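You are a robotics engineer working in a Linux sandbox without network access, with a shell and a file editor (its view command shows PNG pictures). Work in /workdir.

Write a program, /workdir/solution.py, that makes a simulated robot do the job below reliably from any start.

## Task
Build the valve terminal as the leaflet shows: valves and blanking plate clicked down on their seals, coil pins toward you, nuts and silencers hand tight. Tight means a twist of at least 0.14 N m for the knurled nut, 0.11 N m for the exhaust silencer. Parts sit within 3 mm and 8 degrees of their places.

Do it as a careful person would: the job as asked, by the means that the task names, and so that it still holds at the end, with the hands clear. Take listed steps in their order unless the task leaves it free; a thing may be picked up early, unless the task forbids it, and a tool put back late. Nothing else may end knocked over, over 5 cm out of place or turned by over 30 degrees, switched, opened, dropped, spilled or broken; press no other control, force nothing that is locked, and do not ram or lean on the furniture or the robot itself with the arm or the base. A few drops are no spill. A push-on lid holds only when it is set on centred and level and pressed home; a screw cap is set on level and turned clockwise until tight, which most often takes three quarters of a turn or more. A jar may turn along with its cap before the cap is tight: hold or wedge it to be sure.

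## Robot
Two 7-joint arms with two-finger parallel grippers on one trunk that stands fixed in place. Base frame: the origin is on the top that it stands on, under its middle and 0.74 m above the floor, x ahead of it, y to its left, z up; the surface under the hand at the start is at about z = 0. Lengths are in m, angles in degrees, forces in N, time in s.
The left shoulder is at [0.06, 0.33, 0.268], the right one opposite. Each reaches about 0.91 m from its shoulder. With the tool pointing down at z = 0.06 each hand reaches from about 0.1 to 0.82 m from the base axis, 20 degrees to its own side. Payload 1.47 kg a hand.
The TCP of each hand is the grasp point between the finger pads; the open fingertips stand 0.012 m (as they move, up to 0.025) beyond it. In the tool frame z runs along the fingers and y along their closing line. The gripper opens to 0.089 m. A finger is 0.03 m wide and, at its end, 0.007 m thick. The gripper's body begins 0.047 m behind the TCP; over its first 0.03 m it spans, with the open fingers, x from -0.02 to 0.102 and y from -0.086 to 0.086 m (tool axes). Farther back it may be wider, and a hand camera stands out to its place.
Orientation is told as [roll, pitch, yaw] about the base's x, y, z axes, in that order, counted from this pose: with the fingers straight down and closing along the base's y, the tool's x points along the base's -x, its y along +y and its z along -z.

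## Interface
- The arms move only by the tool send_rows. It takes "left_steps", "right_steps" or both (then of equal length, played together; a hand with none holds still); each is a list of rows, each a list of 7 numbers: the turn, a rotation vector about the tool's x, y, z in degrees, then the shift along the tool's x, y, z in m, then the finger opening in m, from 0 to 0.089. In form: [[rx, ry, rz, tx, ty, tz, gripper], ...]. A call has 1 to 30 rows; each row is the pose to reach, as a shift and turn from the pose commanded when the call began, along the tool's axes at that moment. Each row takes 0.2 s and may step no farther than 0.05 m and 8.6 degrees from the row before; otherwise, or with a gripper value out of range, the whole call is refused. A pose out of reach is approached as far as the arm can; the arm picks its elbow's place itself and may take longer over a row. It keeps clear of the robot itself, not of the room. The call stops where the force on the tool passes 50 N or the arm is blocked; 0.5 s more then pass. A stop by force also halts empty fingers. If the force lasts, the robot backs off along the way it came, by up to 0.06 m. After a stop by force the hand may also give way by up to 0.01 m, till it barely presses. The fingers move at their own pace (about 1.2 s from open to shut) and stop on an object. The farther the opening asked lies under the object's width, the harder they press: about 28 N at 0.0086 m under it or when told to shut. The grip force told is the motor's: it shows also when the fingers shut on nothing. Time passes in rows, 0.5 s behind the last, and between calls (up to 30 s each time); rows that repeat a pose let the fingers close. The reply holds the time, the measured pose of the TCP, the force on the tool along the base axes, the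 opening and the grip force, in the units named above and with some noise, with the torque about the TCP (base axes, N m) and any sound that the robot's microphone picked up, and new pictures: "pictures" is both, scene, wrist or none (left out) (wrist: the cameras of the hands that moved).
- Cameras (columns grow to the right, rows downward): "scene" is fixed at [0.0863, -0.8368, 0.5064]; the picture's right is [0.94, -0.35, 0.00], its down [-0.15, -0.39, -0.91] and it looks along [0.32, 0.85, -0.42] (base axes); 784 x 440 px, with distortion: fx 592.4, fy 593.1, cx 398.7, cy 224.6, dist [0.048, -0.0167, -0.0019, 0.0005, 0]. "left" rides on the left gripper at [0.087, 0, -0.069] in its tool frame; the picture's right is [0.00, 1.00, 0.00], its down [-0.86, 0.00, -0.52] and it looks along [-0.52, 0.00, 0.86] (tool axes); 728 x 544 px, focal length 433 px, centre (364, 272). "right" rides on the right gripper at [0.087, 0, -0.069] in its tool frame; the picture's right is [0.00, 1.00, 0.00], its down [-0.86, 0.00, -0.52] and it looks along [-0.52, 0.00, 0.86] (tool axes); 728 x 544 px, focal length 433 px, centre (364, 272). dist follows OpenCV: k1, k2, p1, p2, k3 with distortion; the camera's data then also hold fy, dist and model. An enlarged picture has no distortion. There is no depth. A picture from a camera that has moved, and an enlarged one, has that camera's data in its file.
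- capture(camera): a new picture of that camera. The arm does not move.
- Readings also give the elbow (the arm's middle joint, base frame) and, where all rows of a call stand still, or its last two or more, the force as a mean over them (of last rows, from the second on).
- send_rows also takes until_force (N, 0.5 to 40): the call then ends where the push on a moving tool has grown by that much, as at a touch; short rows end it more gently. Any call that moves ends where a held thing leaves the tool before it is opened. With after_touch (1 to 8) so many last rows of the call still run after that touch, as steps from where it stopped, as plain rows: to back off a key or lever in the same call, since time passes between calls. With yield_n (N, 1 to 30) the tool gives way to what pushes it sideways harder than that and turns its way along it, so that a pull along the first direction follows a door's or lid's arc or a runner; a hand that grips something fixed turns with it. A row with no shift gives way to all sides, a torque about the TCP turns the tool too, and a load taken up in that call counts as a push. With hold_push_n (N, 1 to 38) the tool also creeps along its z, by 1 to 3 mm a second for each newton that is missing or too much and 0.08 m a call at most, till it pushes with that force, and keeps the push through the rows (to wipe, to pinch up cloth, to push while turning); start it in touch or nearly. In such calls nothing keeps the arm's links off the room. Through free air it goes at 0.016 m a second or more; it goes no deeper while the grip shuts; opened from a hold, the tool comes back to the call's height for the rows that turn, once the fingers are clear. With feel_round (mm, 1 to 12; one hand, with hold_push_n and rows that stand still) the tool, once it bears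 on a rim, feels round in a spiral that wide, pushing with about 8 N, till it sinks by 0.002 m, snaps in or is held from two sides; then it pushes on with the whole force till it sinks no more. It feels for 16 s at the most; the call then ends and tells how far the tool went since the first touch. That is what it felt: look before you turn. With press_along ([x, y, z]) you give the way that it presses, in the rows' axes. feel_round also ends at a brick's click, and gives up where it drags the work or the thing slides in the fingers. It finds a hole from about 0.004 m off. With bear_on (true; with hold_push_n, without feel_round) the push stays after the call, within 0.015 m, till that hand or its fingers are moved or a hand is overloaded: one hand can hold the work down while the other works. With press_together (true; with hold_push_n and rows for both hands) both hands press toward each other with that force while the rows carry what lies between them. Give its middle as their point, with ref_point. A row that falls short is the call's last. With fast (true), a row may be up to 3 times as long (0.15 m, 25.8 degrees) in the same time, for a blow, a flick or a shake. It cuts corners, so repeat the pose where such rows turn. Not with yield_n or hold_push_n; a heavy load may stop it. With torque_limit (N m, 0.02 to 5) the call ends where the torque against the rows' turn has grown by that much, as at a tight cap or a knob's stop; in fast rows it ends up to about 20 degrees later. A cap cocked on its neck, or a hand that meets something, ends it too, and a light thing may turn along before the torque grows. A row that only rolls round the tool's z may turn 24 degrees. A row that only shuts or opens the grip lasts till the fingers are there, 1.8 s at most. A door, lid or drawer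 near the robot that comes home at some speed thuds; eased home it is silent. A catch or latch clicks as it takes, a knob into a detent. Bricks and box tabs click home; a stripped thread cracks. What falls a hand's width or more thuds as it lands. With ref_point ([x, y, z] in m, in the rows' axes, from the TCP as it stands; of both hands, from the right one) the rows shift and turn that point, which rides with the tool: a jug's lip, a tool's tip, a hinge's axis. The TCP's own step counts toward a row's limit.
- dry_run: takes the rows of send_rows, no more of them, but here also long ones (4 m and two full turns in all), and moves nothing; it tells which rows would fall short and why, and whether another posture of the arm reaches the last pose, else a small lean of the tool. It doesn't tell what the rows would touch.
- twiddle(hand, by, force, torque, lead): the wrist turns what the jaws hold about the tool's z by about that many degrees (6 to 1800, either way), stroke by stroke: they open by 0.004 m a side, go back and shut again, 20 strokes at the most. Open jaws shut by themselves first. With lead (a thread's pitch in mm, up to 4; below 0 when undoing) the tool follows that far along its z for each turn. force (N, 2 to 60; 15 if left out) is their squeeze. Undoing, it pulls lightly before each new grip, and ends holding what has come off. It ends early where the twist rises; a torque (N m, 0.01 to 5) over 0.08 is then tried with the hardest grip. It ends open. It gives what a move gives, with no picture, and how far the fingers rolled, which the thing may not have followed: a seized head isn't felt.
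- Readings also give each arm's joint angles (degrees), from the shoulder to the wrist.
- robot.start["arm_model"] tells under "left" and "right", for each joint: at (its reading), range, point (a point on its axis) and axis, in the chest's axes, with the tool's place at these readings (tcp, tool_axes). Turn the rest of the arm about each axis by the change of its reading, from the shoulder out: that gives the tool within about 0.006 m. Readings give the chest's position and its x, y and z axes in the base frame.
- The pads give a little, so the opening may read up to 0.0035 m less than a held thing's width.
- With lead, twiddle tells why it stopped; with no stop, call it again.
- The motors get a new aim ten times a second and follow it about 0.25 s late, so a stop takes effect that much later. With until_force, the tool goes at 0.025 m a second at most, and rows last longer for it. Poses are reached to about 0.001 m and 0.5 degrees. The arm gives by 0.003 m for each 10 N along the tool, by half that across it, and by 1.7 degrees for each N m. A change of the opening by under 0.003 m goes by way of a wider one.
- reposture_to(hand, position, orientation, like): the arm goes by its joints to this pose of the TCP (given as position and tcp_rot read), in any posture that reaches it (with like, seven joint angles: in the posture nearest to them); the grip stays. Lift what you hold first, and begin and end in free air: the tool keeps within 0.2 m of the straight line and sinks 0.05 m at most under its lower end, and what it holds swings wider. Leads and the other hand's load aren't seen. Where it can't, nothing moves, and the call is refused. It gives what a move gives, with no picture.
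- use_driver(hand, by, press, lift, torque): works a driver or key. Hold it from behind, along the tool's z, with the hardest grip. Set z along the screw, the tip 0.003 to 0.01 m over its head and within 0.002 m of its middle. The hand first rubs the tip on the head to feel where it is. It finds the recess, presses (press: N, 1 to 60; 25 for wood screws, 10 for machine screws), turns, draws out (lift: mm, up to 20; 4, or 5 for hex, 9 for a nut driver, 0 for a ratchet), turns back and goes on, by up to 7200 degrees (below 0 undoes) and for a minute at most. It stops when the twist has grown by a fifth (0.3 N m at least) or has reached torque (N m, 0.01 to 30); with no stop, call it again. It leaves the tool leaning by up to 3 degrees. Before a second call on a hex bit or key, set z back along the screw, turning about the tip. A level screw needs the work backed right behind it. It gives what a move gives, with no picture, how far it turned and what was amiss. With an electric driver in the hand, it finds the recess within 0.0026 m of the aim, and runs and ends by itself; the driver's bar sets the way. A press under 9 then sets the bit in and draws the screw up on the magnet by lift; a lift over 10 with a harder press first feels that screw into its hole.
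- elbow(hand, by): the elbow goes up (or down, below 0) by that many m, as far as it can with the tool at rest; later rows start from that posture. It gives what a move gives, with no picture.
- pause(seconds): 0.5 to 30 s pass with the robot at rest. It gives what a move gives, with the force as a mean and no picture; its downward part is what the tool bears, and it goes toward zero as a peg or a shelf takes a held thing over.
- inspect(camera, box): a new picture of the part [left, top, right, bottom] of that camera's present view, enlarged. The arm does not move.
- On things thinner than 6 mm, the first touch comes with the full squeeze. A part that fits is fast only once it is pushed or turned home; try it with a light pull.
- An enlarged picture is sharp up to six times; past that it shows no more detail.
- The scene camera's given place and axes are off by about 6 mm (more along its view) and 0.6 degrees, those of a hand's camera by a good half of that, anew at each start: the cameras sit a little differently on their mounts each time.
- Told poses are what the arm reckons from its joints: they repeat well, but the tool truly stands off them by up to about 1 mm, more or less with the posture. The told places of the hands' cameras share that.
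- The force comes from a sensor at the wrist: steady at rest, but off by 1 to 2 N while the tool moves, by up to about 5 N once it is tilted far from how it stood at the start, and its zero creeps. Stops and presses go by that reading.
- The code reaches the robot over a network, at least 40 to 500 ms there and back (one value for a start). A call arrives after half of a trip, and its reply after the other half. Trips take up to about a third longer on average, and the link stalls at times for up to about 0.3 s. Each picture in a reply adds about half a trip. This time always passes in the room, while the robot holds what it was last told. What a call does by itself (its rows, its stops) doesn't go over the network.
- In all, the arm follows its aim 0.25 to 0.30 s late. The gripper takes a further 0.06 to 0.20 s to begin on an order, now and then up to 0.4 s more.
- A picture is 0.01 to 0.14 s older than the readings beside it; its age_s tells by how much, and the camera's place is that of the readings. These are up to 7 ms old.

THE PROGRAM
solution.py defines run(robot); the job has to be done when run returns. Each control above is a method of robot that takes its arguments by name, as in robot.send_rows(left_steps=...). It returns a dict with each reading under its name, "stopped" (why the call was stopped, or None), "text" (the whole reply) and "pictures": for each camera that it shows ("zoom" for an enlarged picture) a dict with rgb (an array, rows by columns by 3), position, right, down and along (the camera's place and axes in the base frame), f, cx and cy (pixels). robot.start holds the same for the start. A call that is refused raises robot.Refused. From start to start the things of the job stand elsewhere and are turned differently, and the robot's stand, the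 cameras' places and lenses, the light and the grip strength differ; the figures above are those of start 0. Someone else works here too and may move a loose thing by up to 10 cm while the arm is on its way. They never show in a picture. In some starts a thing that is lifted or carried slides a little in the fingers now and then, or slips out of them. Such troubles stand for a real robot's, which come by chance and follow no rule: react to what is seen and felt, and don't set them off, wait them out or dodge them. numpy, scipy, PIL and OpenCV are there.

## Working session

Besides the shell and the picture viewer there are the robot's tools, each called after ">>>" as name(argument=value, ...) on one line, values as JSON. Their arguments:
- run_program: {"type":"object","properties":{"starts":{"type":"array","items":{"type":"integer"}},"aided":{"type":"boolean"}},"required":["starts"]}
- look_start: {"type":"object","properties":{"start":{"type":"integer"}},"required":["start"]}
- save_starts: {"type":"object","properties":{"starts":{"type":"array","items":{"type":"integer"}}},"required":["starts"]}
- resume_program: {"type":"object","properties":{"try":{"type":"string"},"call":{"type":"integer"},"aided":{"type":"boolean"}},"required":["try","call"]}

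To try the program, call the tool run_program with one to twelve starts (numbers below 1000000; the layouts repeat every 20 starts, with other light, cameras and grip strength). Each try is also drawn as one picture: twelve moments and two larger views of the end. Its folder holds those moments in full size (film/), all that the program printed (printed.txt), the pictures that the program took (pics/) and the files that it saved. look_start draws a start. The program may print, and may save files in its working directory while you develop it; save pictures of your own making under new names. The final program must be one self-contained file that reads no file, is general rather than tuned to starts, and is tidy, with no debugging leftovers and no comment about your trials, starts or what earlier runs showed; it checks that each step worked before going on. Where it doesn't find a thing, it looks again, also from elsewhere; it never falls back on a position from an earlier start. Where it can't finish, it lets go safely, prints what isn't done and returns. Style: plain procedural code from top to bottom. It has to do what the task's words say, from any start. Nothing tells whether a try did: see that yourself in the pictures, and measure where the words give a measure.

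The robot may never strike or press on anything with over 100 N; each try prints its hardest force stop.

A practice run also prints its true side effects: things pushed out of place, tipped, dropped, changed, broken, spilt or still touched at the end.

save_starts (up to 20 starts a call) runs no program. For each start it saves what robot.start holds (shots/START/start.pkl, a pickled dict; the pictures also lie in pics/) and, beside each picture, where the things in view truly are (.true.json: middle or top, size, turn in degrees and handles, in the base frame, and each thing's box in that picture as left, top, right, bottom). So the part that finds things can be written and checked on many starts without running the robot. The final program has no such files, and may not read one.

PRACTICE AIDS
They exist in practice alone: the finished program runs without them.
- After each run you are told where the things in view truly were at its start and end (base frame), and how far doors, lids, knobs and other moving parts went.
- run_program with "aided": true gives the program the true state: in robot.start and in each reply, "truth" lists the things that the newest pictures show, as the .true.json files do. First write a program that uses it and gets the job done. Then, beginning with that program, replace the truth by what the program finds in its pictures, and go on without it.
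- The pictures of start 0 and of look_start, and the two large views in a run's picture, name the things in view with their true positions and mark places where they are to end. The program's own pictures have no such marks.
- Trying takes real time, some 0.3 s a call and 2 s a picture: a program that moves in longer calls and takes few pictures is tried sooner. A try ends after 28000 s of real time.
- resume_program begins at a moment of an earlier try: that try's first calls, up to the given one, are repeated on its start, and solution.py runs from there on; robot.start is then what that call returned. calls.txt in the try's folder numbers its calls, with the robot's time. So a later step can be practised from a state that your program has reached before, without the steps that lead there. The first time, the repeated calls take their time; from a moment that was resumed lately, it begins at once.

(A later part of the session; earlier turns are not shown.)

```bash
cd /workdir && cat src/f_stock.py && cat my/n.sh && ls runs/015_start40 | head -30 && wc runs/015_start40/*.txt
```

```text
# ---------------------------------------------------------------- knowing what lies where

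KIT = {("seal", "orange"): 5, ("valve", "yellow"): 1, ("valve", "green"): 1, ("valve", "red"): 1, ("valve", "blue"): 1,
       ("coil", "black"): 4, ("silencer", "brown"): 2, ("blank", "grey"): 1, ("nut", "grey"): 4}
PASS_MARK = {"seal": 0.35, "valve": 0.25, "coil": 0.36, "silencer": 0.3, "blank": 0.27, "nut": 0.32}


def viewpoint(cell, x, y, z, yaw=180, pitch=0):
    return cell["manifold"] @ shift(x, y, z) @ turn(y=pitch) @ turn(z=yaw) @ DOWN


def look_from(cell, hand, poses):
    give_way(cell, hand)
    views = []
    for pose in poses:
        cell["grip"][hand] = WIDE
        if not travel(cell, hand, pose):
            park(cell, hand)
            travel(cell, hand, pose)
        views.append(look(cell, hand))
    return views


def three_sides(cell, place, height):
    """A hand, and poses for it that show a place from three sides."""
    above = shift(*place[:2], height)
    hand = min(SIDE, key=lambda hand: abs(apart(above, SHOULDER[hand]) - 400) + 130 * parked(cell, hand))
    cloud, boxes, poses = obstacles(cell), gripper_boxes(WIDE), []
    for roll in (-120, 0, 120) if wrist_roll(hand, cell["aim"][hand]) < 0 else (120, 0, -120):
        for inward in np.linspace(0, 1, 11):
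            pose = shift(*inward * (cell["manifold"] - above)[:2, 3]) @ above
            pose = pose @ turn(z=bearing(hand, pose) + 180 + roll) @ DOWN @ shift(25)
            if clearance(cloud, pose, boxes) > 14 and 220 < apart(pose, SHOULDER[hand]) < 620:
                break
        poses.append(pose)
    return hand, poses


def look_round(cell, place, height):
    return look_from(cell, *three_sides(cell, place, height))


def bench_area(cell):
    return np.array([0, cell["manifold"][1, 3] - 460]), (760, 950)


def survey(cell):
    """Find the manifold, true up both cameras on it and map the bench. Tells whether that worked."""
    for hand in SIDE:
        unwind(cell, hand)
    for x, y in itertools.product((360, 440, 280), (80, -80, 240)):
        cell["manifold"] = find_manifold(*look_from(cell, "left", [shift(x, y, 310) @ turn(z=180) @ DOWN]))
        if cell["manifold"] is not None:
            break
    else:
        return False
    everything, measured = [], []
    for hand, side in SIDE.items():
        for rise in (0, 25, 50):
            views = look_from(cell, hand, [shift(z=rise) @ pose for pose in (
                viewpoint(cell, 60, 230 * side, 310, pitch=-25), viewpoint(cell, -30, 230 * side, 300),
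                shift(270, 60 * side, 280) @ turn(z=180) @ DOWN, viewpoint(cell, 0, 110 * side, 240, 180 + 90 * side),
                viewpoint(cell, 10, 0, 230, pitch=-10), viewpoint(cell, 0, -60 * side, 170, 180 - 90 * side))])
            fit = fit_mount(views, cell["manifold"])
            if fit:
                break
        else:
            return False
        cell["mount"][hand], cell["manifold"] = fit
        cell["tint"][hand] = bench_tint(views, cell["manifold"])
        everything += [dict(view, pose=view["told"] @ fit[0], tint=cell["tint"][hand]) for view in views]
        measured.append([*fit[1][:2, 3], heading(fit[1])])
        note("mount", hand, fit[0][:3, 3], rotation_vector(fit[0]), measured[-1])  #dbg
    x, y, angle = np.mean(measured, axis=0)
    cell["manifold"] = shift(x, y) @ turn(z=angle)
    cell["fixed"] += [(SHAPES[name], cell["manifold"]) for name in ("manifold", "room")]
    leaflet = find_leaflet(everything, cell["manifold"])
    if leaflet is not None:
        cell["fixed"].append((SHAPES["leaflet"], leaflet))
    for kind, colour in KIT:
        for pose in newcomers(cell, everything, kind, colour, [resting(kind, z=RACK * (kind == "seal"))]):
            remember(cell, kind, colour, pose)
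        if kind == "seal" and len(cell["parts"]) > 1:
            places = sorted((part["pose"][:2, 3] for part in cell["parts"]), key=lambda place: place[1])
            along = places[-1] - places[0]
            cell["fixed"].append((SHAPES["rack"], shift(*(places[0] + along / 2))
                                  @ turn(z=np.degrees(np.arctan2(-along[0], along[1])))))
    cell["clutter"] = find_clutter(everything, bench_area(cell), known_things(cell))
    parts = [(SHAPES[part["kind"]], part["pose"]) for part in cell["parts"]]
    without_parts = [dict(view, open=view["open"] & ~outline_mask(view, parts, 6)) for view in everything]
    cell["backdrop"] = {(kind, colour): without_parts for kind, colour in KIT if not lacking(cell, kind, colour)}
    return True


def lacking(cell, kind, colour):
    """How many parts of this sort have no known place."""
    return KIT[kind, colour] - sum((part["kind"], part["colour"]) == (kind, colour) for part in cell["parts"])


def loose_parts(cell, kind, colour):
    return [part for part in cell["parts"] if (part["kind"], part["colour"], part["mounted"]) == (kind, colour, False)]


def remember(cell, kind, colour, pose):
    cell["parts"].append({"kind": kind, "colour": colour, "pose": pose, "mounted": False})
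    cell["clutter"] = cell["clutter"][gap_to(SHAPES[kind], pose, cell["clutter"]) > 20]


def forget(cell, part, *places):
    """Note that the part is missing: it is to be sought round these places and where it last lay."""
    cell["parts"] = [other for other in cell["parts"] if other is not part]
    cell["missing"].append((part["kind"], part["colour"], [*places, part["pose"][:3, 3]]))


def stands_out(cell, views, kind, colour, points):
    """Whether the views show more of the part's colour at these points than the bench has without its parts."""
    backdrop = cell["backdrop"].get((kind, colour), [])
    return colour_share(views, colour, points) > 1.3 * colour_share(backdrop, colour, points)


def newcomers(cell, views, kind, colour, rests):
    """The poses of those parts of one sort in the views whose places aren't known."""
    found = find_parts(views, kind, colour, bench_area(cell), rests, known_things(cell))
    for score, pose in found[:lacking(cell, kind, colour) + 1]: note("found" if score > PASS_MARK[kind] else "rejected", kind, colour, score, pose, stands_out(cell, views, kind, colour, apply(pose, CORES[kind])))  #dbg
    poses = [pose for score, pose in found
             if score > PASS_MARK[kind] * (1 if stands_out(cell, views, kind, colour, apply(pose, CORES[kind])) else 1.4)]
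    return poses[:lacking(cell, kind, colour)]


def recheck(cell, views, part, share):
    """Measure a loose part anew if the views show this share of it, or forget it if it is gone."""
    kind, middle = part["kind"], middle_of(part["kind"], part["pose"])
    views = [view for view in best_views(views, middle, BLOB_SIZE[kind], known_things(cell, part))
             if pixels_per_mm(view, middle) > 1.1]
    if not views or in_sight(views[0], project(views[0], apply(part["pose"], SHAPES[kind]["skin"]))).mean() < share:
        return
    others = nearby(known_things(cell, part), middle)
    _, pose = sweep(views, SHAPES[kind], part["pose"], lattice(8, 1), 1.0, others)
    score, pose = settle(views, kind, part["colour"], pose, others)
    if score < 0.5:
        fresh, turned = fit_part(views, kind, part["colour"], middle, [pose], others)
        score, pose = (fresh, twin(kind, turned, pose)) if fresh > 1.15 * score else (score, pose)
    note("   again" if score > PASS_MARK[kind] else "lost", kind, part["colour"], score, pose)  #dbg
    if score > PASS_MARK[kind]:
        part["pose"] = pose
    else:
        forget(cell, part)


def take_stock(cell, views, wanted=None):
    """Bring the places of the loose parts up to date; that of the wanted one even if it is partly hidden."""
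    for part in cell["parts"]:
        if not part["mounted"]:
            recheck(cell, views, part, 0.45 if part is wanted else 0.8)


def same_sort(cell, kind, colour):
    return [(SHAPES[kind], part["pose"]) for part in cell["parts"] if (part["kind"], part["colour"]) == (kind, colour)]


def patches(cell, views, kind, colour, middle, reach, top, others):
    """Places round the middle, up to this height, where the part's colour shows apart from the other things."""
    walls = [(shape, pose) for shape, pose in cell["fixed"] if shape["corners"][:, 2].max() > 100]
    places = blobs(views, kind, colour, range(4, top, 8), (middle[:2] - reach, (2 * reach, 2 * reach)), others)
    return [place for place in places[:40] if not nearby(others + walls, place, 3)]


def suspects(cell, views, kind, colour, middle, reach):
    """Patches of the part's colour that nothing known accounts for. Grey and black tell only on the bare bench."""
    top, others = (115, same_sort(cell, kind, colour)) if colour in HUES else (30, known_things(cell))
    return [place for place in patches(cell, views, kind, colour, middle, reach, top, others)
            if stands_out(cell, views, kind, colour, place + lattice(6, 3))]


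def picture_terminal(cell):
    """Keep views of the terminal as it stands: a grey or black part that falls on it shows only as a change."""
    hand, poses = three_sides(cell, apply(cell["manifold"], (-20, 0, 0)), 250)
    cell["before"] = hand, poses, look_from(cell, hand, poses)
    take_stock(cell, cell["before"][2])


def changes(cell, kind, colour):
    """Places on and round the terminal where the part's colour has newly appeared."""
    hand, poses, earlier = cell["before"]
    views = look_from(cell, hand, poses)
    for view, old in zip(views, earlier):
        view[colour] = colour_mask(view, colour) & changed(view, old)
    return patches(cell, views, kind, colour, cell["manifold"][:3, 3], 250, 115, same_sort(cell, kind, colour))


def examine(cell, kind, colour, place):
    """Look closely at a place, and note the part that lies there, however it lies."""
    views = look_round(cell, place, 170)
    take_stock(cell, views)
    others = known_things(cell)
    if colour in HUES or not nearby(others, place, 25):
        near = suspects(cell, views, kind, colour, place, 80)
        place = next((spot for spot in near if np.linalg.norm((spot - place)[:2]) < 40), place)
    score, pose = fit_part(views, kind, colour, place, all_rests(kind), others)
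    note("examined", kind, place, score, pose, truth_near(cell, kind, place))  #dbg
    if score < 0.45 or nearby(others, place, 45):
        fresh, askew = fit_askew(views, kind, colour, place, others)
        note("askew", fresh, askew)  #dbg
        score, pose = (fresh, twin(kind, askew, np.eye(4))) if fresh > 1.12 * score else (score, pose)
    if score > PASS_MARK[kind]:
        remember(cell, kind, colour, pose)


def leads(cell, kind, colour, stations):
    """Places where a missing part may lie: plain sightings as they come, then the doubtful ones."""
    doubtful = []
    for number, station in enumerate(stations):
        views = look_round(cell, station, 240)
        take_stock(cell, views)
        yield from (middle_of(kind, pose) for pose in newcomers(cell, views, kind, colour, all_rests(kind)))
        spots = suspects(cell, views, kind, colour, station, 250)
        note("suspects", spots[:4])  #dbg
        doubtful += spots[:2]
        if colour in HUES:
            yield from spots[:1]
        elif number == 0 and cell["before"]:
            spots = changes(cell, kind, colour); note("changes", spots[:5])  #dbg
            yield from spots[:2]  #dbg yield from changes(cell, kind, colour)[:2]
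    yield from doubtful


def search(cell, kind, colour, stations):
    """Look round these places, one after the other, until a missing part of this sort shows."""
    missing, tried = lacking(cell, kind, colour), []
    for spot in leads(cell, kind, colour, stations) if missing else ():
        if all(np.linalg.norm(spot - other) > 20 for other in tried):
            tried.append(spot)
            examine(cell, kind, colour, spot)
            if lacking(cell, kind, colour) < missing:
                return


def search_everywhere(cell, kind, colour):
    search(cell, kind, colour, apply(cell["manifold"], [
        (0, 0, 0), (-130, 100, 0), (70, 100, 0), (70, 320, 0), (-110, 320, 0),
        (-130, -100, 0), (70, -100, 0), (70, -290, 0), (-110, -290, 0)]))
n () 
{ 
    awk -v a=$2 -v b=$3 '{k=substr($1,2)+0} k>=a&&k<=b' runs/$1/notes.txt | grep -v -E "again|rejected" | cut -c1-${4:-190}
}
calls.txt
cp00.pkl
cp01.pkl
cp02.pkl
cp03.pkl
cp04.pkl
cp05.pkl
cp06.pkl
cp07.pkl
cp08.pkl
cp09.pkl
cp10.pkl
cp11.pkl
cp12.pkl
cp13.pkl
cp14.pkl
cp15.pkl
cp16.pkl
cp17.pkl
film
film.png
notes.txt
pics
printed.txt
solution.py
trace.txt
v006.pkl
v008.pkl
v010.pkl
v012.pkl
   682   2728  14551 runs/015_start40/calls.txt
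   532   6306  35459 runs/015_start40/notes.txt
     1      8     51 runs/015_start40/printed.txt
   426  12780  63777 runs/015_start40/trace.txt
  1641  21822 113838 total
```

```bash
cd /workdir && cat src/g_plan.py src/e_move.py
```

```text
# ---------------------------------------------------------------- choosing a grasp

ENDS, FLANKS, FACES = [turn(z=90), turn(z=270)], [turn(), turn(z=180)], [turn(x=90), turn(x=-90)]
ALL_ROUND = [turn(z=angle) for angle in range(0, 360, 20)]
# Point between the pads, turns of the hand about the part, width, how far the tips pass the point, drawback.
HOLDS = {
    "seal": [((0, 0, 2.2), ENDS, 48, 5.5, 0), ((0, 0, 2.2), ENDS, 48, 1.4, 3), ((0, 0, 2.2), FLANKS, 30, 1.2, 6)],
    "blank": [((0, 0, 9), ENDS, 50, 6, 0), ((0, 0, 9), FLANKS, 30, 6, 4)],
    "valve": [((0, 0, 18), ENDS, 50, 13, 0), ((0, 0, 18), ENDS, 50, 4, 2), ((0, 0, 18), FLANKS, 30, 10, 4),
              ((9, 0, 48), ALL_ROUND, 10, 11, 10)],
    "coil": [((0, 0, 13), FLANKS, 28, 7, 0), ((0, 0, 15), FLANKS, 28, 0, 3), ((-3, 0, 21), ENDS, 36, 2.5, 8),
             ((0, 0, 13.3), FACES, 26.7, 7, 0)],
    "nut": [((0, 0, 5.5), ALL_ROUND, 18.6, 4, 0), ((0, 0, 5.5), ALL_ROUND, 18.6, 2.5, 2)],
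    "silencer": [((0, 0, 40), ALL_ROUND, 19.6, 6, 0)],
}
# Heights above the seat at which a part is let go where the fingers have no room further down: it slides the rest.
SLIDES = {"seal": (4.5,), "coil": (0, 23)}
PLAY = 10.0
# The drawbacks of putting a part down to take it anew, and of just moving it into the open to look at it again.
REGRASP, ROUGH = 16.0, 55.0


def grasps(kind, pose):
    """The ways to hold a part that lies so: the tool's pose in the part's frame, the width and a drawback."""
    for point, turns, width, depth, drawback in HOLDS[kind]:
        tips = gripper_boxes(width)[:2]
        for about, pitch in itertools.product(turns, range(-180, 180, 15)):
            facing = shift(*point) @ about @ turn(y=pitch)
            tilt = lean(pose @ facing)
            for aside in (0, -9, 9) if tilt < 76 and abs((pose @ facing)[2, 1]) < 0.35 else ():
                take = pose @ facing @ DOWN @ shift(aside, 0, depth - tip_reach(width))
                sunk = max(0, 0.7 - lowest(take, tips))
                if sunk < 0.1 + 5 * np.sin(np.radians(tilt)):
                    yield inverse(pose) @ shift(z=sunk) @ take, width, drawback + tilt / 8 + abs(aside) / 3 + sunk


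def rough_grasps(kind, pose):
    """Grasps from straight above for a part that lies anyhow: it settles between the pads."""
    middle = middle_of(kind, pose)
    for angle, depth, aside in itertools.product(range(0, 360, 15), (min(7, middle[2] - 1), 0, -6), (0, -9, 9)):
        facing = shift(*middle) @ turn(z=angle) @ DOWN @ shift(aside)
        skin = apply(inverse(facing) @ pose, SHAPES[kind]["skin"])
        across, caught = (skin[(np.abs(skin[:, 0]) < 16) & (skin[:, 2] < depth + more), 1] for more in (2, -2))
        if len(caught):
            width = np.ptp(across)
            take = facing @ shift(0, across.min() + width / 2, depth - tip_reach(width))
            unsure = 40 * (1 - np.abs((inverse(pose) @ take)[:3, 1]).max()) + 3 * (width - np.ptp(caught))
            yield inverse(pose) @ take, width, unsure + width / 8 - depth / 2 + abs(aside) / 3


def strain(hand, pose):
    """How awkward a pose is for the arm."""
    wrist = pose @ shift(z=-247)
    reach, squeeze = apart(wrist, SHOULDER[hand]), 220 - min(apart(wrist, shoulder) for shoulder in SHOULDER.values())
    return (max(0, abs(wrist_roll(hand, pose)) - 110) ** 2 / 300 + max(0, 290 - reach) ** 2 / 900
            + max(0, reach - 580) ** 2 / 300 + max(0, squeeze) ** 2 / 40)


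def crowding(cloud, poses, width, opened):
    """A drawback that grows as the hand, open or shut on the part, comes near the obstacles at these poses."""
    boxes = np.vstack([gripper_boxes(width)[:2], gripper_boxes(opened)])
    tips = lowest(poses[0], boxes[:2])
    cloud = cloud[cloud[:, 2] > tips - 0.5]
    room = np.inf if lowest(poses[0], boxes[4:]) > 2 and tips > -2 else -np.inf
    for pose in poses:
        if room > -1:
            room = min(room, clearance(cloud, pose, boxes))
    return max(0, 5 - room) ** 2 if room > -1 else np.inf


def stand_off(pose, width):
    """The pose from which the hand looks at a part before it goes in: back along the fingers."""
    back = pose @ shift(z=-70)
    return shift(z=max(0, HEADROOM - lowest(back, gripper_boxes(width))) * (lean(pose @ DOWN) < 20)) @ back


def free_spots(cell, hand, part):
    """A few places on the bench, well apart and with room for the hand, where a part can be put down."""
    spots = apply(cell["manifold"], list(itertools.product(range(-150, 101, 25), range(-325, 401, 25), [0])))
    room, _ = cKDTree(obstacles(cell, part)[:, :2]).query(spots[:, :2])
    reach = np.linalg.norm(spots - SHOULDER[hand][:3, 3], axis=1)
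    costs = np.maximum(0, 80 - room) ** 2 / 3 + np.linalg.norm(spots - part["pose"][:3, 3], axis=1) / 4 + abs(reach - 420)
    chosen = []
    for spot in spots[np.argsort(costs)][:60]:
        if all(np.linalg.norm(spot - other) > 70 for other in chosen):
            chosen.append(spot)
    return [shift(*spot) for spot in chosen[:4]]


def releases(part, grasp):
    """How the part could be let go on the bench so that it comes to rest upright, or a step nearer to that.

    Gives a drawback, its pose in the fingers and its pose at rest: it may tip the last bit by itself.
    """
    kind, corners = part["kind"], SHAPES[part["kind"]]["edges"][:, :3]
    halfway = {"coil": [(0, 90)], "blank": [(90, 0), (-90, 0)], "valve": [(0, -90), (90, 0), (-90, 0)]}.get(kind, [])
    for tilt, short in itertools.product([(0, 0)] + halfway * int(lean(part["pose"]) > 60), (0, -15, 15, -30, 30)):
        rest = resting(kind, tilt)
        axis = (rest @ grasp)[:3, 1]
        held, further = (turn(*(angle * axis)) @ rest for angle in (short, short + 12 * np.sign(short)))
        heights = [middle_of(kind, pose)[2] - apply(pose, corners)[:, 2].min() for pose in (held, further)]
        same = any(tilt) and rest[2, :3] @ part["pose"][2, :3] > 0.9
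        if abs(axis[2]) < 0.1 and heights[1] >= heights[0] and lean(held @ grasp @ DOWN) < 76 and not same:
            pivot = corners[apply(held, corners)[:, 2].argmin()]
            held = shift(*(apply(rest, pivot) - apply(held, pivot))) @ held
            yield REGRASP + lean(rest) / 6 + lean(held @ grasp @ DOWN) / 12 + abs(short) / 8, held, rest


def goals(cloud, part, plan, seat, spots):
    """Where this grasp can bring the part, with the drawback of each: to its seat or to a free spot."""
    kind, hand, grasp, width = part["kind"], plan["hand"], plan["grasp"], plan["width"]
    found = []
    if mountable(part, grasp):
        angles = range(0, 360, SYMMETRY[kind]) if SYMMETRY[kind] > 1 else [105 - wrist_roll(hand, seat @ grasp)]
        for angle, short in itertools.product(angles, SLIDES.get(kind, (0,))):
            goal = seat @ turn(z=angle)
            cost = short / 15 + crowding(cloud, [shift(z=short) @ goal @ grasp], width, width + 7) / 20
            found.append((cost, {"goal": goal, "rest": goal, "short": short, "direct": True}))
    for (cost, held, rest), spot in itertools.product(releases(part, grasp), spots):
        for roll in (0,) if lean(held @ grasp @ DOWN) < 20 else range(-120, 121, 60):
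            at = spot @ turn(z=roll - wrist_roll(hand, spot @ held @ grasp))
            leave = at @ held @ grasp
            found.append((cost + crowding(cloud, [leave, leave @ shift(z=-65)], width, width + 30),
                          {"goal": at @ held, "rest": at @ rest, "short": 0, "direct": False}))
    roll = wrist_roll(hand, part["pose"] @ grasp)
    return sorted(((cost + strain(hand, end["goal"] @ grasp) + abs(roll - wrist_roll(hand, end["goal"] @ grasp)) / 300, end)
                   for cost, end in found if cost < np.inf), key=first)


def mountable(part, grasp):
    return lean(part["pose"]) < 5 and lean(grasp @ DOWN) < 1 and not (part["kind"] == "valve" and grasp[2, 3] > 50)


def same_take(a, b):
    return np.linalg.norm((a - b)[:3, 3]) < 12 and abs(a[:3, 1] @ b[:3, 1]) > 0.93 and a[:3, 2] @ b[:3, 2] > 0.98


def plans(cell, part, seat, failed):
    """The ways to take the part, each with its goals, the best first. A rough grasp has no goals."""
    kind, pose, cloud = part["kind"], part["pose"], obstacles(cell, part)
    spots = {hand: free_spots(cell, hand, part) for hand in SIDE}
    holds = [(*hold, anyhow) for hold in grasps(kind, pose) for anyhow in (False, True)]
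    holds += [(*hold, True) for hold in rough_grasps(kind, pose)]
    drafts = []
    for hand, (grasp, width, drawback, anyhow) in itertools.product(SIDE, holds):
        cost = drawback + ROUGH * anyhow + strain(hand, pose @ grasp) + parked(cell, hand)
        cost += 3 * sum(same_take(pose @ grasp, take) for take in failed) ** 3
        least = cost + REGRASP * (not anyhow and not mountable(part, grasp))
        plan = {"hand": hand, "grasp": grasp, "width": width, "rough": anyhow, "direct": False}
        drafts.append((least, len(drafts), cost, plan, None))
    heapq.heapify(drafts)
    while drafts and drafts[0][0] < 200:
        _, number, cost, plan, ends = heapq.heappop(drafts)
        if ends is not None:
            yield dict(plan, cost=cost), [end for _, end in ends]  #dbg yield plan, [end for _, end in ends]
            continue
        width, take, ends = plan["width"], pose @ plan["grasp"], []
        cost += crowding(cloud, [take, take @ shift(z=-30), stand_off(take, width + PLAY)], width, width + PLAY)
        if cost < np.inf and clearance(SHAPES[kind]["skin"], plan["grasp"], gripper_boxes(width + 3)) > -0.5:
            if not plan["rough"]:
                ends = goals(cloud, part, plan, seat, spots[plan["hand"]])
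                cost += ends[0][0] if ends else np.inf
            heapq.heappush(drafts, (cost, number, cost, plan, ends))


def choose_plan(cell, part, seat, failed):
    """The best plan that the arm can follow, or None."""
    cloud, refused = obstacles(cell, part), []
    for plan, ends in itertools.islice(plans(cell, part, seat, failed), 150):
        hand, take, boxes = plan["hand"], part["pose"] @ plan["grasp"], gripper_boxes(plan["width"] + PLAY)
        if any(hand == other and angle_between(take, pose) < 10 and apart(take, pose) < 6 for other, pose in refused):
            continue
        give_way(cell, hand)
        above = stand_off(take, plan["width"] + PLAY)
        for end in ends[:1] * 2 + [end for end in ends[1:4] if end["direct"] == ends[0]["direct"]] or [{}] * 2:
            way = route(hand, cell["aim"][hand], above, cloud, boxes) + [take]
            if end:
                leave = end["goal"] @ plan["grasp"]
                way += route(hand, above, shift(z=70) @ leave, cloud, boxes) + [leave]
            if in_reach(cell, hand, way):
                note("plan", hand, "rough" if plan["rough"] else "direct" if end["direct"] else "put down", plan["cost"], "w", plan["width"], part["pose"], take @ DOWN, *([leave @ DOWN, end["goal"], end["short"]] if end else []))  #dbg
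                return {**plan, **end}
            park(cell, hand)
        refused.append((hand, take))
    return None
# ---------------------------------------------------------------- moving the arms

SIDE = {"left": 1, "right": -1}
SHOULDER = {"left": shift(60, 330), "right": shift(60, -330)}
DOWN = np.diag([-1.0, 1.0, -1.0, 1.0])
CAMERA = shift(86.6, 0, -69.8) @ turn(y=-31.15) @ turn(z=90)
WIDE = 89.0
HEADROOM = 80.0
REST_JOINTS = [-60, -5, 0, 114, 0, 71, 0]
# The room round each arm's column and shoulder that the robot keeps its hands out of.
ARM_ROOM = np.vstack([circle(75 if z < 200 else 100, z, 60, y) for z in range(0, 520, 10) for y in (-330, 330)])


def tool_pose(cell, hand):
    pose = shift(*np.multiply(cell["reading"][hand + "_position"], 1000))
    pose[:3, :3] = Rotation.from_euler("xyz", cell["reading"][hand + "_tcp_rot"], degrees=True).as_matrix()
    return pose @ DOWN


def opening(cell, hand):
    return 1000 * cell["reading"][hand + "_gripper_width"]


def bearing(hand, pose):
    x, y = pose[:2, 3] - SHOULDER[hand][:2, 3]
    return np.degrees(np.arctan2(y, x))


def wrist_roll(hand, pose):
    """How far the tool is turned about the upright from the middle of the wrist's range."""
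    flat = pose @ DOWN
    return wrap(np.degrees(np.arctan2(flat[1, 0] - flat[0, 1], flat[0, 0] + flat[1, 1])) - bearing(hand, pose) - 180)


def line(hand, start, end, step=45.0, swing=8.0):
    """Poses on the straight way to the end, turning the way round that the wrist can follow."""
    yaw0, yaw1 = (wrist_roll(hand, pose) + bearing(hand, pose) + 180 for pose in (start, end))
    tilt0, tilt1 = rotation_vector(start @ DOWN @ turn(z=-yaw0)), rotation_vector(end @ DOWN @ turn(z=-yaw1))
    way = end[:3, 3] - start[:3, 3]
    count = int(max(np.linalg.norm(way) / step, (abs(yaw1 - yaw0) + 1.5 * np.linalg.norm(tilt1 - tilt0)) / swing)) + 1
    return [shift(*(start[:3, 3] + t * way)) @ turn(*(tilt0 + t * (tilt1 - tilt0)))
            @ turn(z=yaw0 + t * (yaw1 - yaw0)) @ DOWN for t in np.arange(1, count + 1) / count]


def rows_for(cell, hand, poses):
    back, last, rows = inverse(cell["aim"][hand]), np.zeros(3), []
    for pose in poses:
        short = rotation_vector(back @ pose)
        long = short - 360 * unit(short)
        last = short if np.linalg.norm(short - last) <= np.linalg.norm(long - last) else long
        rows.append([float(x) for x in (*last, *(back @ pose)[:3, 3] / 1000, cell["grip"][hand] / 1000)])
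    return {hand + "_steps": rows}


def command(cell, control, **arguments):
    """Use one of the robot's controls and keep its readings. Tells whether the robot took the call."""
    try:
        cell["reading"] = getattr(cell["robot"], control)(**arguments)
    except cell["robot"].Refused as refusal:  #dbg except cell["robot"].Refused:
        note("REFUSED", control, refusal)  #dbg
        return False
    return True


def send(cell, hand, poses, **options):
    """Lead the tool through these poses. Tells whether it came to the last one without a stop."""
    for i in range(0, len(poses), 30):
        if not command(cell, "send_rows", **rows_for(cell, hand, poses[i:i + 30]), **options):
            return False
        cell["aim"][hand], reached = poses[i:i + 30][-1], tool_pose(cell, hand)
        trace(cell, hand, options)  #dbg
        astray = np.linalg.norm((reached - cell["aim"][hand])[:3, 3]) > 8 or angle_between(reached, cell["aim"][hand]) > 4
        if cell["reading"]["stopped"] or astray:
            cell["aim"][hand] = reached
            return False
    return True


def glide(cell, hand, pose, step=20.0, **options):
    return send(cell, hand, line(hand, cell["aim"][hand], pose, step), **options)


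def set_grip(cell, hand, width):
    rows = 2 + int(abs(width - opening(cell, hand)) / 14)
    cell["grip"][hand] = float(np.clip(width, 0, WIDE))
    send(cell, hand, [cell["aim"][hand]] * rows)


def clearance(cloud, pose, boxes):
    """The least distance, up to 15 mm, between the points and the boxes that ride with the pose."""
    local = pose[:3, :3].T @ (cloud - pose[:3, 3]).T
    for axis in range(3):
        local = local[:, (local[axis] > boxes[:, axis].min() - 15) & (local[axis] < boxes[:, axis].max() + 15)]
    beyond = np.maximum(boxes[:, :, :1] - local, local - boxes[:, :, 1:])
    return (np.linalg.norm(np.maximum(beyond, 0), axis=1) + np.minimum(beyond.max(1), 0)).min(initial=15.0)


def lowest(pose, boxes):
    return pose[2, 3] + (boxes * pose[2, :3, None]).min(2).sum(1).min()


def known_things(cell, without=None):
    return cell["fixed"] + [(SHAPES[part["kind"]], part["pose"]) for part in cell["parts"] if part is not without]


def obstacles(cell, without=None):
    skins = [apply(pose, shape["skin"]) for shape, pose in known_things(cell, without)]
    return np.vstack([cell["clutter"], ARM_ROOM] + skins)


def detours(hand, start, end):
    """Lists of stops between two poses: none, one on an arc round the shoulder, or one over the middle of the bench."""
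    way = [start] + line(hand, start, end, 10, 5)
    halfway, radii = way[len(way) // 2], [apart(pose, SHOULDER[hand]) for pose in way]
    arc = SHOULDER[hand] @ turn(z=(bearing(hand, start) + bearing(hand, end)) / 2) @ shift(360)
    choices = [[], [shift(*(arc - halfway)[:2, 3]) @ halfway], [shift(330 - halfway[0, 3]) @ halfway]]
    return choices[1:] if min(radii) < min(radii[0], radii[-1], 280) - 15 else choices


def route(hand, start, end, cloud, boxes):
    """The corners of a way up, across and down that keeps clear of the obstacles."""
    best = np.inf, None
    for lift in (0, 20, 40, 70, 120, 200):
        one, other = (shift(z=max(0, HEADROOM + lift - lowest(pose, boxes))) @ pose for pose in (start, end))
        for detour in detours(hand, one, other):
            stops, cost = [start, one, *detour, other, end], lift / 4 + 10 * len(detour)
            for pose in (pose for a, b in zip(stops, stops[1:]) for pose in line(hand, a, b, 25, 15)):
                if cost < best[0] and lowest(pose, boxes) > HEADROOM - 15:
                    cost += max(0, 12 - clearance(cloud, pose, boxes)) ** 3 / 10
            best = min(best, (cost, stops), key=first)
    return best[1]


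def travel(cell, hand, end, load=None):
    """Bring the tool to this pose through free air; the load is the part that it holds."""
    boxes = gripper_boxes(max(cell["grip"][hand], opening(cell, hand)))
    if load:
        boxes = with_load(boxes, load["kind"], load["held"])
    stops = route(hand, cell["aim"][hand], end, obstacles(cell, load), boxes)
    legs = [line(hand, a, b, 45, 14) + [b] for a, b in zip(stops, stops[1:]) if not np.allclose(a, b)]
    return send(cell, hand, sum(legs, []) + [end], fast=True)


def with_load(boxes, kind, held):
    corners = apply(held, SHAPES[kind]["corners"])
    return np.vstack([boxes, [np.c_[corners.min(0), corners.max(0)]]])


def in_reach(cell, hand, stops):
    stops = [cell["aim"][hand]] + stops
    poses = [pose for a, b in zip(stops, stops[1:]) if not np.allclose(a, b) for pose in line(hand, a, b, 250, 60)]
    try:
        text = cell["robot"].dry_run(**rows_for(cell, hand, poses[:30]))["text"]
    except cell["robot"].Refused as refusal:
        note("dry run refused", refusal)  #dbg
        return False
    if "fall short" in text: note("dry", text[:260].replace("\n", " "))  #dbg
    return "fall short" not in text


def rest_pose(hand):
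    return SHOULDER[hand] @ turn(z=60 * SIDE[hand]) @ shift(450, 0, 280) @ turn(z=180) @ DOWN


def twisted(cell, hand):
    joints = cell["reading"][hand + "_joint angles"]
    return abs(joints[0]) > 140 or abs(joints[2]) > 100 or abs(joints[4]) > 70


def parked(cell, hand):
    return apart(cell["aim"][hand], rest_pose(hand)) < 20


def park(cell, hand):
    """Put the arm out to its side, with its elbow up."""
    pose = rest_pose(hand)
    if not parked(cell, hand):
        travel(cell, hand, pose)
    if np.abs(np.subtract(cell["reading"][hand + "_joint angles"], REST_JOINTS)).max() > 35:
        command(cell, "reposture_to", hand=hand, position=list(pose[:3, 3] / 1000), orientation=[0, 0, heading(pose)],
                like=REST_JOINTS)
        cell["aim"][hand] = tool_pose(cell, hand)


def unwind(cell, hand):
    """Turn the wrist away from the nearer end of its range."""
    way = SIDE[hand] * np.sign(cell["reading"][hand + "_joint angles"][6])
    send(cell, hand, [cell["aim"][hand] @ turn(z=way * angle) for angle in (15, 30, 45, 60)])


def give_way(cell, hand):
    """Clear the bench for this hand."""
    other = "right" if hand == "left" else "left"
    if not parked(cell, other):
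        park(cell, other)


def look(cell, hand):
    picture = cell["robot"].capture(camera=hand)["pictures"][hand]
    told = shift(*np.multiply(picture["position"], 1000))
    told[:3, :3] = Rotation.from_matrix(np.transpose([picture[axis] for axis in ("right", "down", "along")])).as_matrix()
    rgb = np.asarray(picture["rgb"], np.uint8)
    view = {"rgb": rgb, "bytes": rgb.tobytes(), "told": told, "pose": told @ cell["mount"][hand], "f": picture["f"],
            "centre": np.array([picture["cx"], picture["cy"]]) - 0.5, "tint": cell["tint"][hand],
            "open": np.ones(rgb.shape[:2], bool)}
    view["fingers"] = finger_shape(opening(cell, hand)), told @ inverse(CAMERA)
    view["open"] = ~outline_mask(view, [view["fingers"]], 3)
    keep(cell, hand, view)  #dbg
    return view
```

```bash
cd /workdir && cat runs/015_start40/printed.txt; . my/n.sh; n 015_start40 470 700 230; tail -3 runs/015_start40/calls.txt
```

```text
Not done: grey nut, brown silencer, brown silencer
#470 first 7.7 [3.4 -0.60 2.6]
#473 twiddle [fingers rolled: 720.0 strokes: 5] None <349.1 -67.0 123.0 y-14>
#475 twiddle [fingers rolled: 720.0 strokes: 5] None <349.9 -67.4 122.1 y-14>
#477 twiddle [fingers rolled: 495.0 strokes: 6 stopped: the twist at the wrist rose to the torque asked for] the twist at the wrist rose to the torque asked for <349.4 -67.0 119.7 y123>
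#481 marks 0.78 [-0.87 0.36 0.08]
#481 sits 0.65 1.0 [0.00 -0.37 0.14] [1.2 1.2 0.00] 
#481 ===== 17 nut grey t 1148.2 real 1719
#482 plan left put down 22.7 w 18.6 <130.0 -161.7 0.0 y-0> <130.6 -164.9 28.9 y100 l15> <418.8 193.3 28.9 y159 l15> <415.8 194.5 0.0 y59> 0
#484 close look True True [-0.93 -1.8 0.00] 0.00 
#487 held 0.94 1.0 change [-0.58 -0.43 -0.01] [-0.00 -0.02 -0.00] [0.57]
#490    > stopped in row 2 (left hand): the held thing left the tool; the commanded pose is now the measured one
#496    > left hand out of reach, approached as far as the arm can: row 9 (row 9: the arm would meet the other arm; short by 0.002 m and 9.0 degrees)
#498    > left hand out of reach, approached as far as the arm can: row 23 (row 23: the arm would meet the other arm; short by 0.015 m and 2.0 degrees)
#501 found nut grey 0.60 <133.8 -127.7 0.0 y-0> True
#501 found nut grey 0.38 <13.5 306.5 9.3 y-153 l90> False
#504    > left hand out of reach, approached as far as the arm can: row 11 (row 11: the arm would meet the other arm; short by 0.019 m and 9.0 degrees)
#509 examined nut [133.8 -127.7 12.0] 0.63 <133.7 -127.8 0.0 y-0> 
#510 plan left direct 0.70 w 18.6 <133.7 -127.8 0.0 y-0> <133.7 -127.8 26.7 y-160> <349.4 -102.5 118.0 y-131> <349.4 -102.5 91.3 y29> 0
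#512 close look True True [-0.88 0.25 0.00] 0.00 
#515 held 0.91 1.0 change [-0.45 -0.49 -0.00] [0.00 -0.02 0.00] [0.58]
#519 held 0.91 1.0 change [-0.01 0.04 -0.00] [0.00 -0.03 -0.00] [0.58 0.52 0.52 0.45 0.45 0.38]
#519 marks 0.86 [-1.0 -1.5 -0.04]
#519 off [1.7 3.3 30.7] [0.13 0.00 0.06]
#521 held 0.92 1.0 change [-0.06 -0.08 -0.00] [0.00 -0.02 0.00] [0.59 0.53 0.54 0.46 0.49 0.39]
#521 marks 0.85 [-1.2 -1.3 -0.12]
#521 off [-0.36 0.21 15.0] [0.14 0.01 0.01]
#522 lowered [0.23 -0.08 0.41] [0.40 -0.50 0.70]
#524 first 0.72 [1.3 0.00 3.1]
#527 twiddle [fingers rolled: 0.0 strokes: 0 stopped: the jaws are shut, and hold nothing] the jaws are shut, and hold nothing <347.9 -104.0 126.8 y164>
#529 twiddle [fingers rolled: 230.0 strokes: 2 stopped: the grip shut on nothing] the grip shut on nothing <347.0 -104.4 126.9 y114>
#531 twiddle [fingers rolled: 0.0 strokes: 0 stopped: the jaws are shut, and hold nothing] the jaws are shut, and hold nothing <347.7 -105.7 126.9 y163>
#533 twiddle [fingers rolled: 0.0 strokes: 0 stopped: the jaws are shut, and hold nothing] the jaws are shut, and hold nothing <346.9 -105.2 127.1 y163>
#535 twiddle [fingers rolled: 0.0 strokes: 0 stopped: the jaws are shut, and hold nothing] the jaws are shut, and hold nothing <346.8 -104.7 127.0 y163>
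#537 twiddle [fingers rolled: 230.0 strokes: 2 stopped: the grip shut on nothing] the grip shut on nothing <346.7 -103.9 126.9 y113>
#539 twiddle [fingers rolled: 0.0 strokes: 0 stopped: the jaws are shut, and hold nothing] the jaws are shut, and hold nothing <347.3 -104.6 126.7 y163>
#548 suspects [[567.7 -260.8 20.0] [421.7 -328.8 28.0] [403.7 -328.8 28.0]]
#555 changes [[350.5 -102.4 100.0] [402.5 -136.4 20.0] [330.5 -164.4 12.0] [330.5 -66.4 84.0] [224.5 -66.4 4.0]]
#561 examined nut [350.5 -102.4 100.0] 0.00 <345.2 -106.5 9.3 y84 l90> 
#561 askew 0.58 <349.7 -101.7 101.9 y-164 l179>
#562 plan right direct 0.76 w 18.6 <349.5 -101.7 90.9 y0 l1> <350.0 -101.8 117.6 y-60 l1> <349.4 -102.5 118.0 y-37> <349.4 -102.5 91.3 y23> 0
#564 close look True True [0.50 0.17 0.00] 0.00 
#567 held 0.82 1.0 change [0.07 0.52 -0.00] [-0.00 -0.04 -0.00] [0.50]
#568 lowered [1.4 1.7 -0.12] [-1.1 -0.60 0.90]
#570 first 0.10 [-2.2 -1.3 3.8]
#573 twiddle [fingers rolled: 0.0 strokes: 0 stopped: the grip shut on nothing] the grip shut on nothing <351.2 -100.1 129.0 y-102>
#575 twiddle [fingers rolled: 0.0 strokes: 0 stopped: the jaws are shut, and hold nothing] the jaws are shut, and hold nothing <350.3 -100.7 128.9 y-102>
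#577 twiddle [fingers rolled: 0.0 strokes: 0 stopped: the jaws are shut, and hold nothing] the jaws are shut, and hold nothing <349.1 -101.3 128.7 y-102>
#579 twiddle [fingers rolled: 0.0 strokes: 0 stopped: the jaws are shut, and hold nothing] the jaws are shut, and hold nothing <349.7 -101.1 129.6 y-102>
#581 twiddle [fingers rolled: 0.0 strokes: 0 stopped: the jaws are shut, and hold nothing] the jaws are shut, and hold nothing <349.1 -100.8 129.2 y-102>
#583 twiddle [fingers rolled: 0.0 strokes: 0 stopped: the jaws are shut, and hold nothing] the jaws are shut, and hold nothing <349.1 -101.4 129.3 y-102>
#585 twiddle [fingers rolled: 0.0 strokes: 0 stopped: the jaws are shut, and hold nothing] the jaws are shut, and hold nothing <350.8 -101.6 130.0 y-102>
#594 suspects [[414.9 -231.5 28.0] [342.9 146.5 28.0] [414.9 -119.5 12.0] [320.9 146.5 12.0]]
#600 changes [[360.5 -102.4 100.0] [338.5 -102.4 92.0] [416.5 -136.4 20.0] [386.5 -140.4 4.0] [348.5 -160.4 20.0]]
#606 examined nut [360.5 -102.4 100.0] 0.00 <351.0 -106.2 9.3 y84 l90> 
#606 askew 0.56 <360.3 -102.0 103.3 y105 l172>
#607 plan right put down 18.1 w 18.6 <358.8 -101.8 92.4 y-0 l8> <362.5 -102.5 118.8 y180 l8> <440.5 -80.6 26.7 y-147> <440.5 -80.6 0.0 y33> 0
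#609 close look True True [-0.11 -0.13 0.00] 8.8 
#610 plan right put down 21.7 w 18.6 <358.7 -101.9 92.4 y-9 l8> <365.6 -102.6 120.0 y-169 l9> <191.6 197.8 28.3 y-104 l15> <190.8 194.7 0.0 y56> 0
#612 close look True True [-0.32 0.06 0.00] 1.5 
#615 held 0.84 1.0 change [-0.50 0.31 -0.01] [-0.00 -0.04 0.00] [0.59]
#619 held 0.85 1.0 change [-0.26 0.15 -0.00] [0.00 -0.03 -0.00] [0.41 0.37 0.37 0.32 0.36 0.28]
#619 off [-0.80 -0.61 31.4] [0.01 0.10 0.20]
#621 held 0.79 1.0 change [0.10 0.08 -0.00] [0.00 -0.03 -0.00] [0.39 0.35 0.35 0.30 0.34 0.26]
#621 off [0.94 0.43 15.4] [-0.04 0.11 0.22]
#622 lowered [1.5 0.33 -0.66] [-0.70 -0.50 1.3]
#626 plan right direct 18.6 w 18.6 <190.8 194.7 0.0 y56> <197.2 188.5 26.7 y136> <342.3 -96.9 118.0 y-38> <349.4 -102.5 91.3 y-118> 0
#628 close look True True [0.01 0.85 0.00] 0.00 
#631 held 0.98 1.0 change [0.89 0.48 -0.01] [0.00 -0.04 -0.00] [0.67]
#635 held 0.97 1.0 change [-0.05 0.03 -0.00] [-0.00 -0.03 0.00] [0.56 0.51 0.51 0.46 0.47 0.36]
#635 marks 0.46 [2.3 0.87 -0.00]
#635 off [-4.1 -1.8 30.0] [0.11 -0.02 -0.08]
#637 held 0.94 1.0 change [0.04 -0.09 -0.00] [0.00 -0.03 -0.00] [0.57 0.51 0.51 0.47 0.48 0.39]
#637 marks 0.36 [1.5 -2.8 -0.00]
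#637 off [2.1 0.96 15.4] [0.06 -0.03 -0.09]
#639 held 0.92 1.0 change [0.02 0.01 -0.00] [0.00 -0.02 -0.00] [0.58 0.52 0.51 0.48 0.49 0.39]
#639 off [0.77 0.43 15.4] [0.07 -0.07 -0.08]
#641 held 0.93 1.0 change [0.02 0.02 -0.00] [-0.00 -0.02 0.00] [0.58 0.52 0.52 0.47 0.49 0.38]
#641 off [-0.28 -0.18 14.2] [0.05 -0.07 -0.09]
#642 lowered [0.51 0.02 11.5] [-0.70 -0.10 1.5]
#643 felt [-2.7 1.1 4.7]
#644    > heard: pop
#645 first 0.81 [-0.30 -0.10 0.90]
#648 twiddle [fingers rolled: 0.0 strokes: 0 stopped: the jaws are shut, and hold nothing] the jaws are shut, and hold nothing <346.2 -101.7 126.7 y-102>
#650 twiddle [fingers rolled: 0.0 strokes: 0 stopped: the jaws are shut, and hold nothing] the jaws are shut, and hold nothing <347.1 -101.8 123.6 y-102>
#652 twiddle [fingers rolled: 0.0 strokes: 0 stopped: the jaws are shut, and hold nothing] the jaws are shut, and hold nothing <346.4 -100.7 121.7 y-102>
#654 twiddle [fingers rolled: 0.0 strokes: 0 stopped: the jaws are shut, and hold nothing] the jaws are shut, and hold nothing <347.2 -101.9 121.7 y-102>
#656 twiddle [fingers rolled: 0.0 strokes: 0 stopped: the jaws are shut, and hold nothing] the jaws are shut, and hold nothing <346.2 -101.5 121.5 y-101>
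#658 twiddle [fingers rolled: 0.0 strokes: 0 stopped: the jaws are shut, and hold nothing] the jaws are shut, and hold nothing <347.0 -101.8 121.4 y-102>
#660 twiddle [fingers rolled: 0.0 strokes: 0 stopped: the jaws are shut, and hold nothing] the jaws are shut, and hold nothing <346.3 -100.8 121.6 y-102>
#669 suspects [[412.2 -230.8 28.0] [322.2 -178.8 28.0] [344.2 147.2 28.0]]
#675 changes [[322.5 -122.4 60.0] [356.5 -120.4 60.0] [332.5 -164.4 52.0] [364.5 -82.4 28.0] [356.5 -192.4 4.0]]
#681 examined nut [322.5 -122.4 60.0] 0.00 <339.7 -111.3 9.3 y180 l90> 
#681 askew 0.32 <329.1 -110.8 75.3 y-97 l140>
680 1569.0 s send_rows
681 1569.1 s capture
682 1589.9 s send_rows
```

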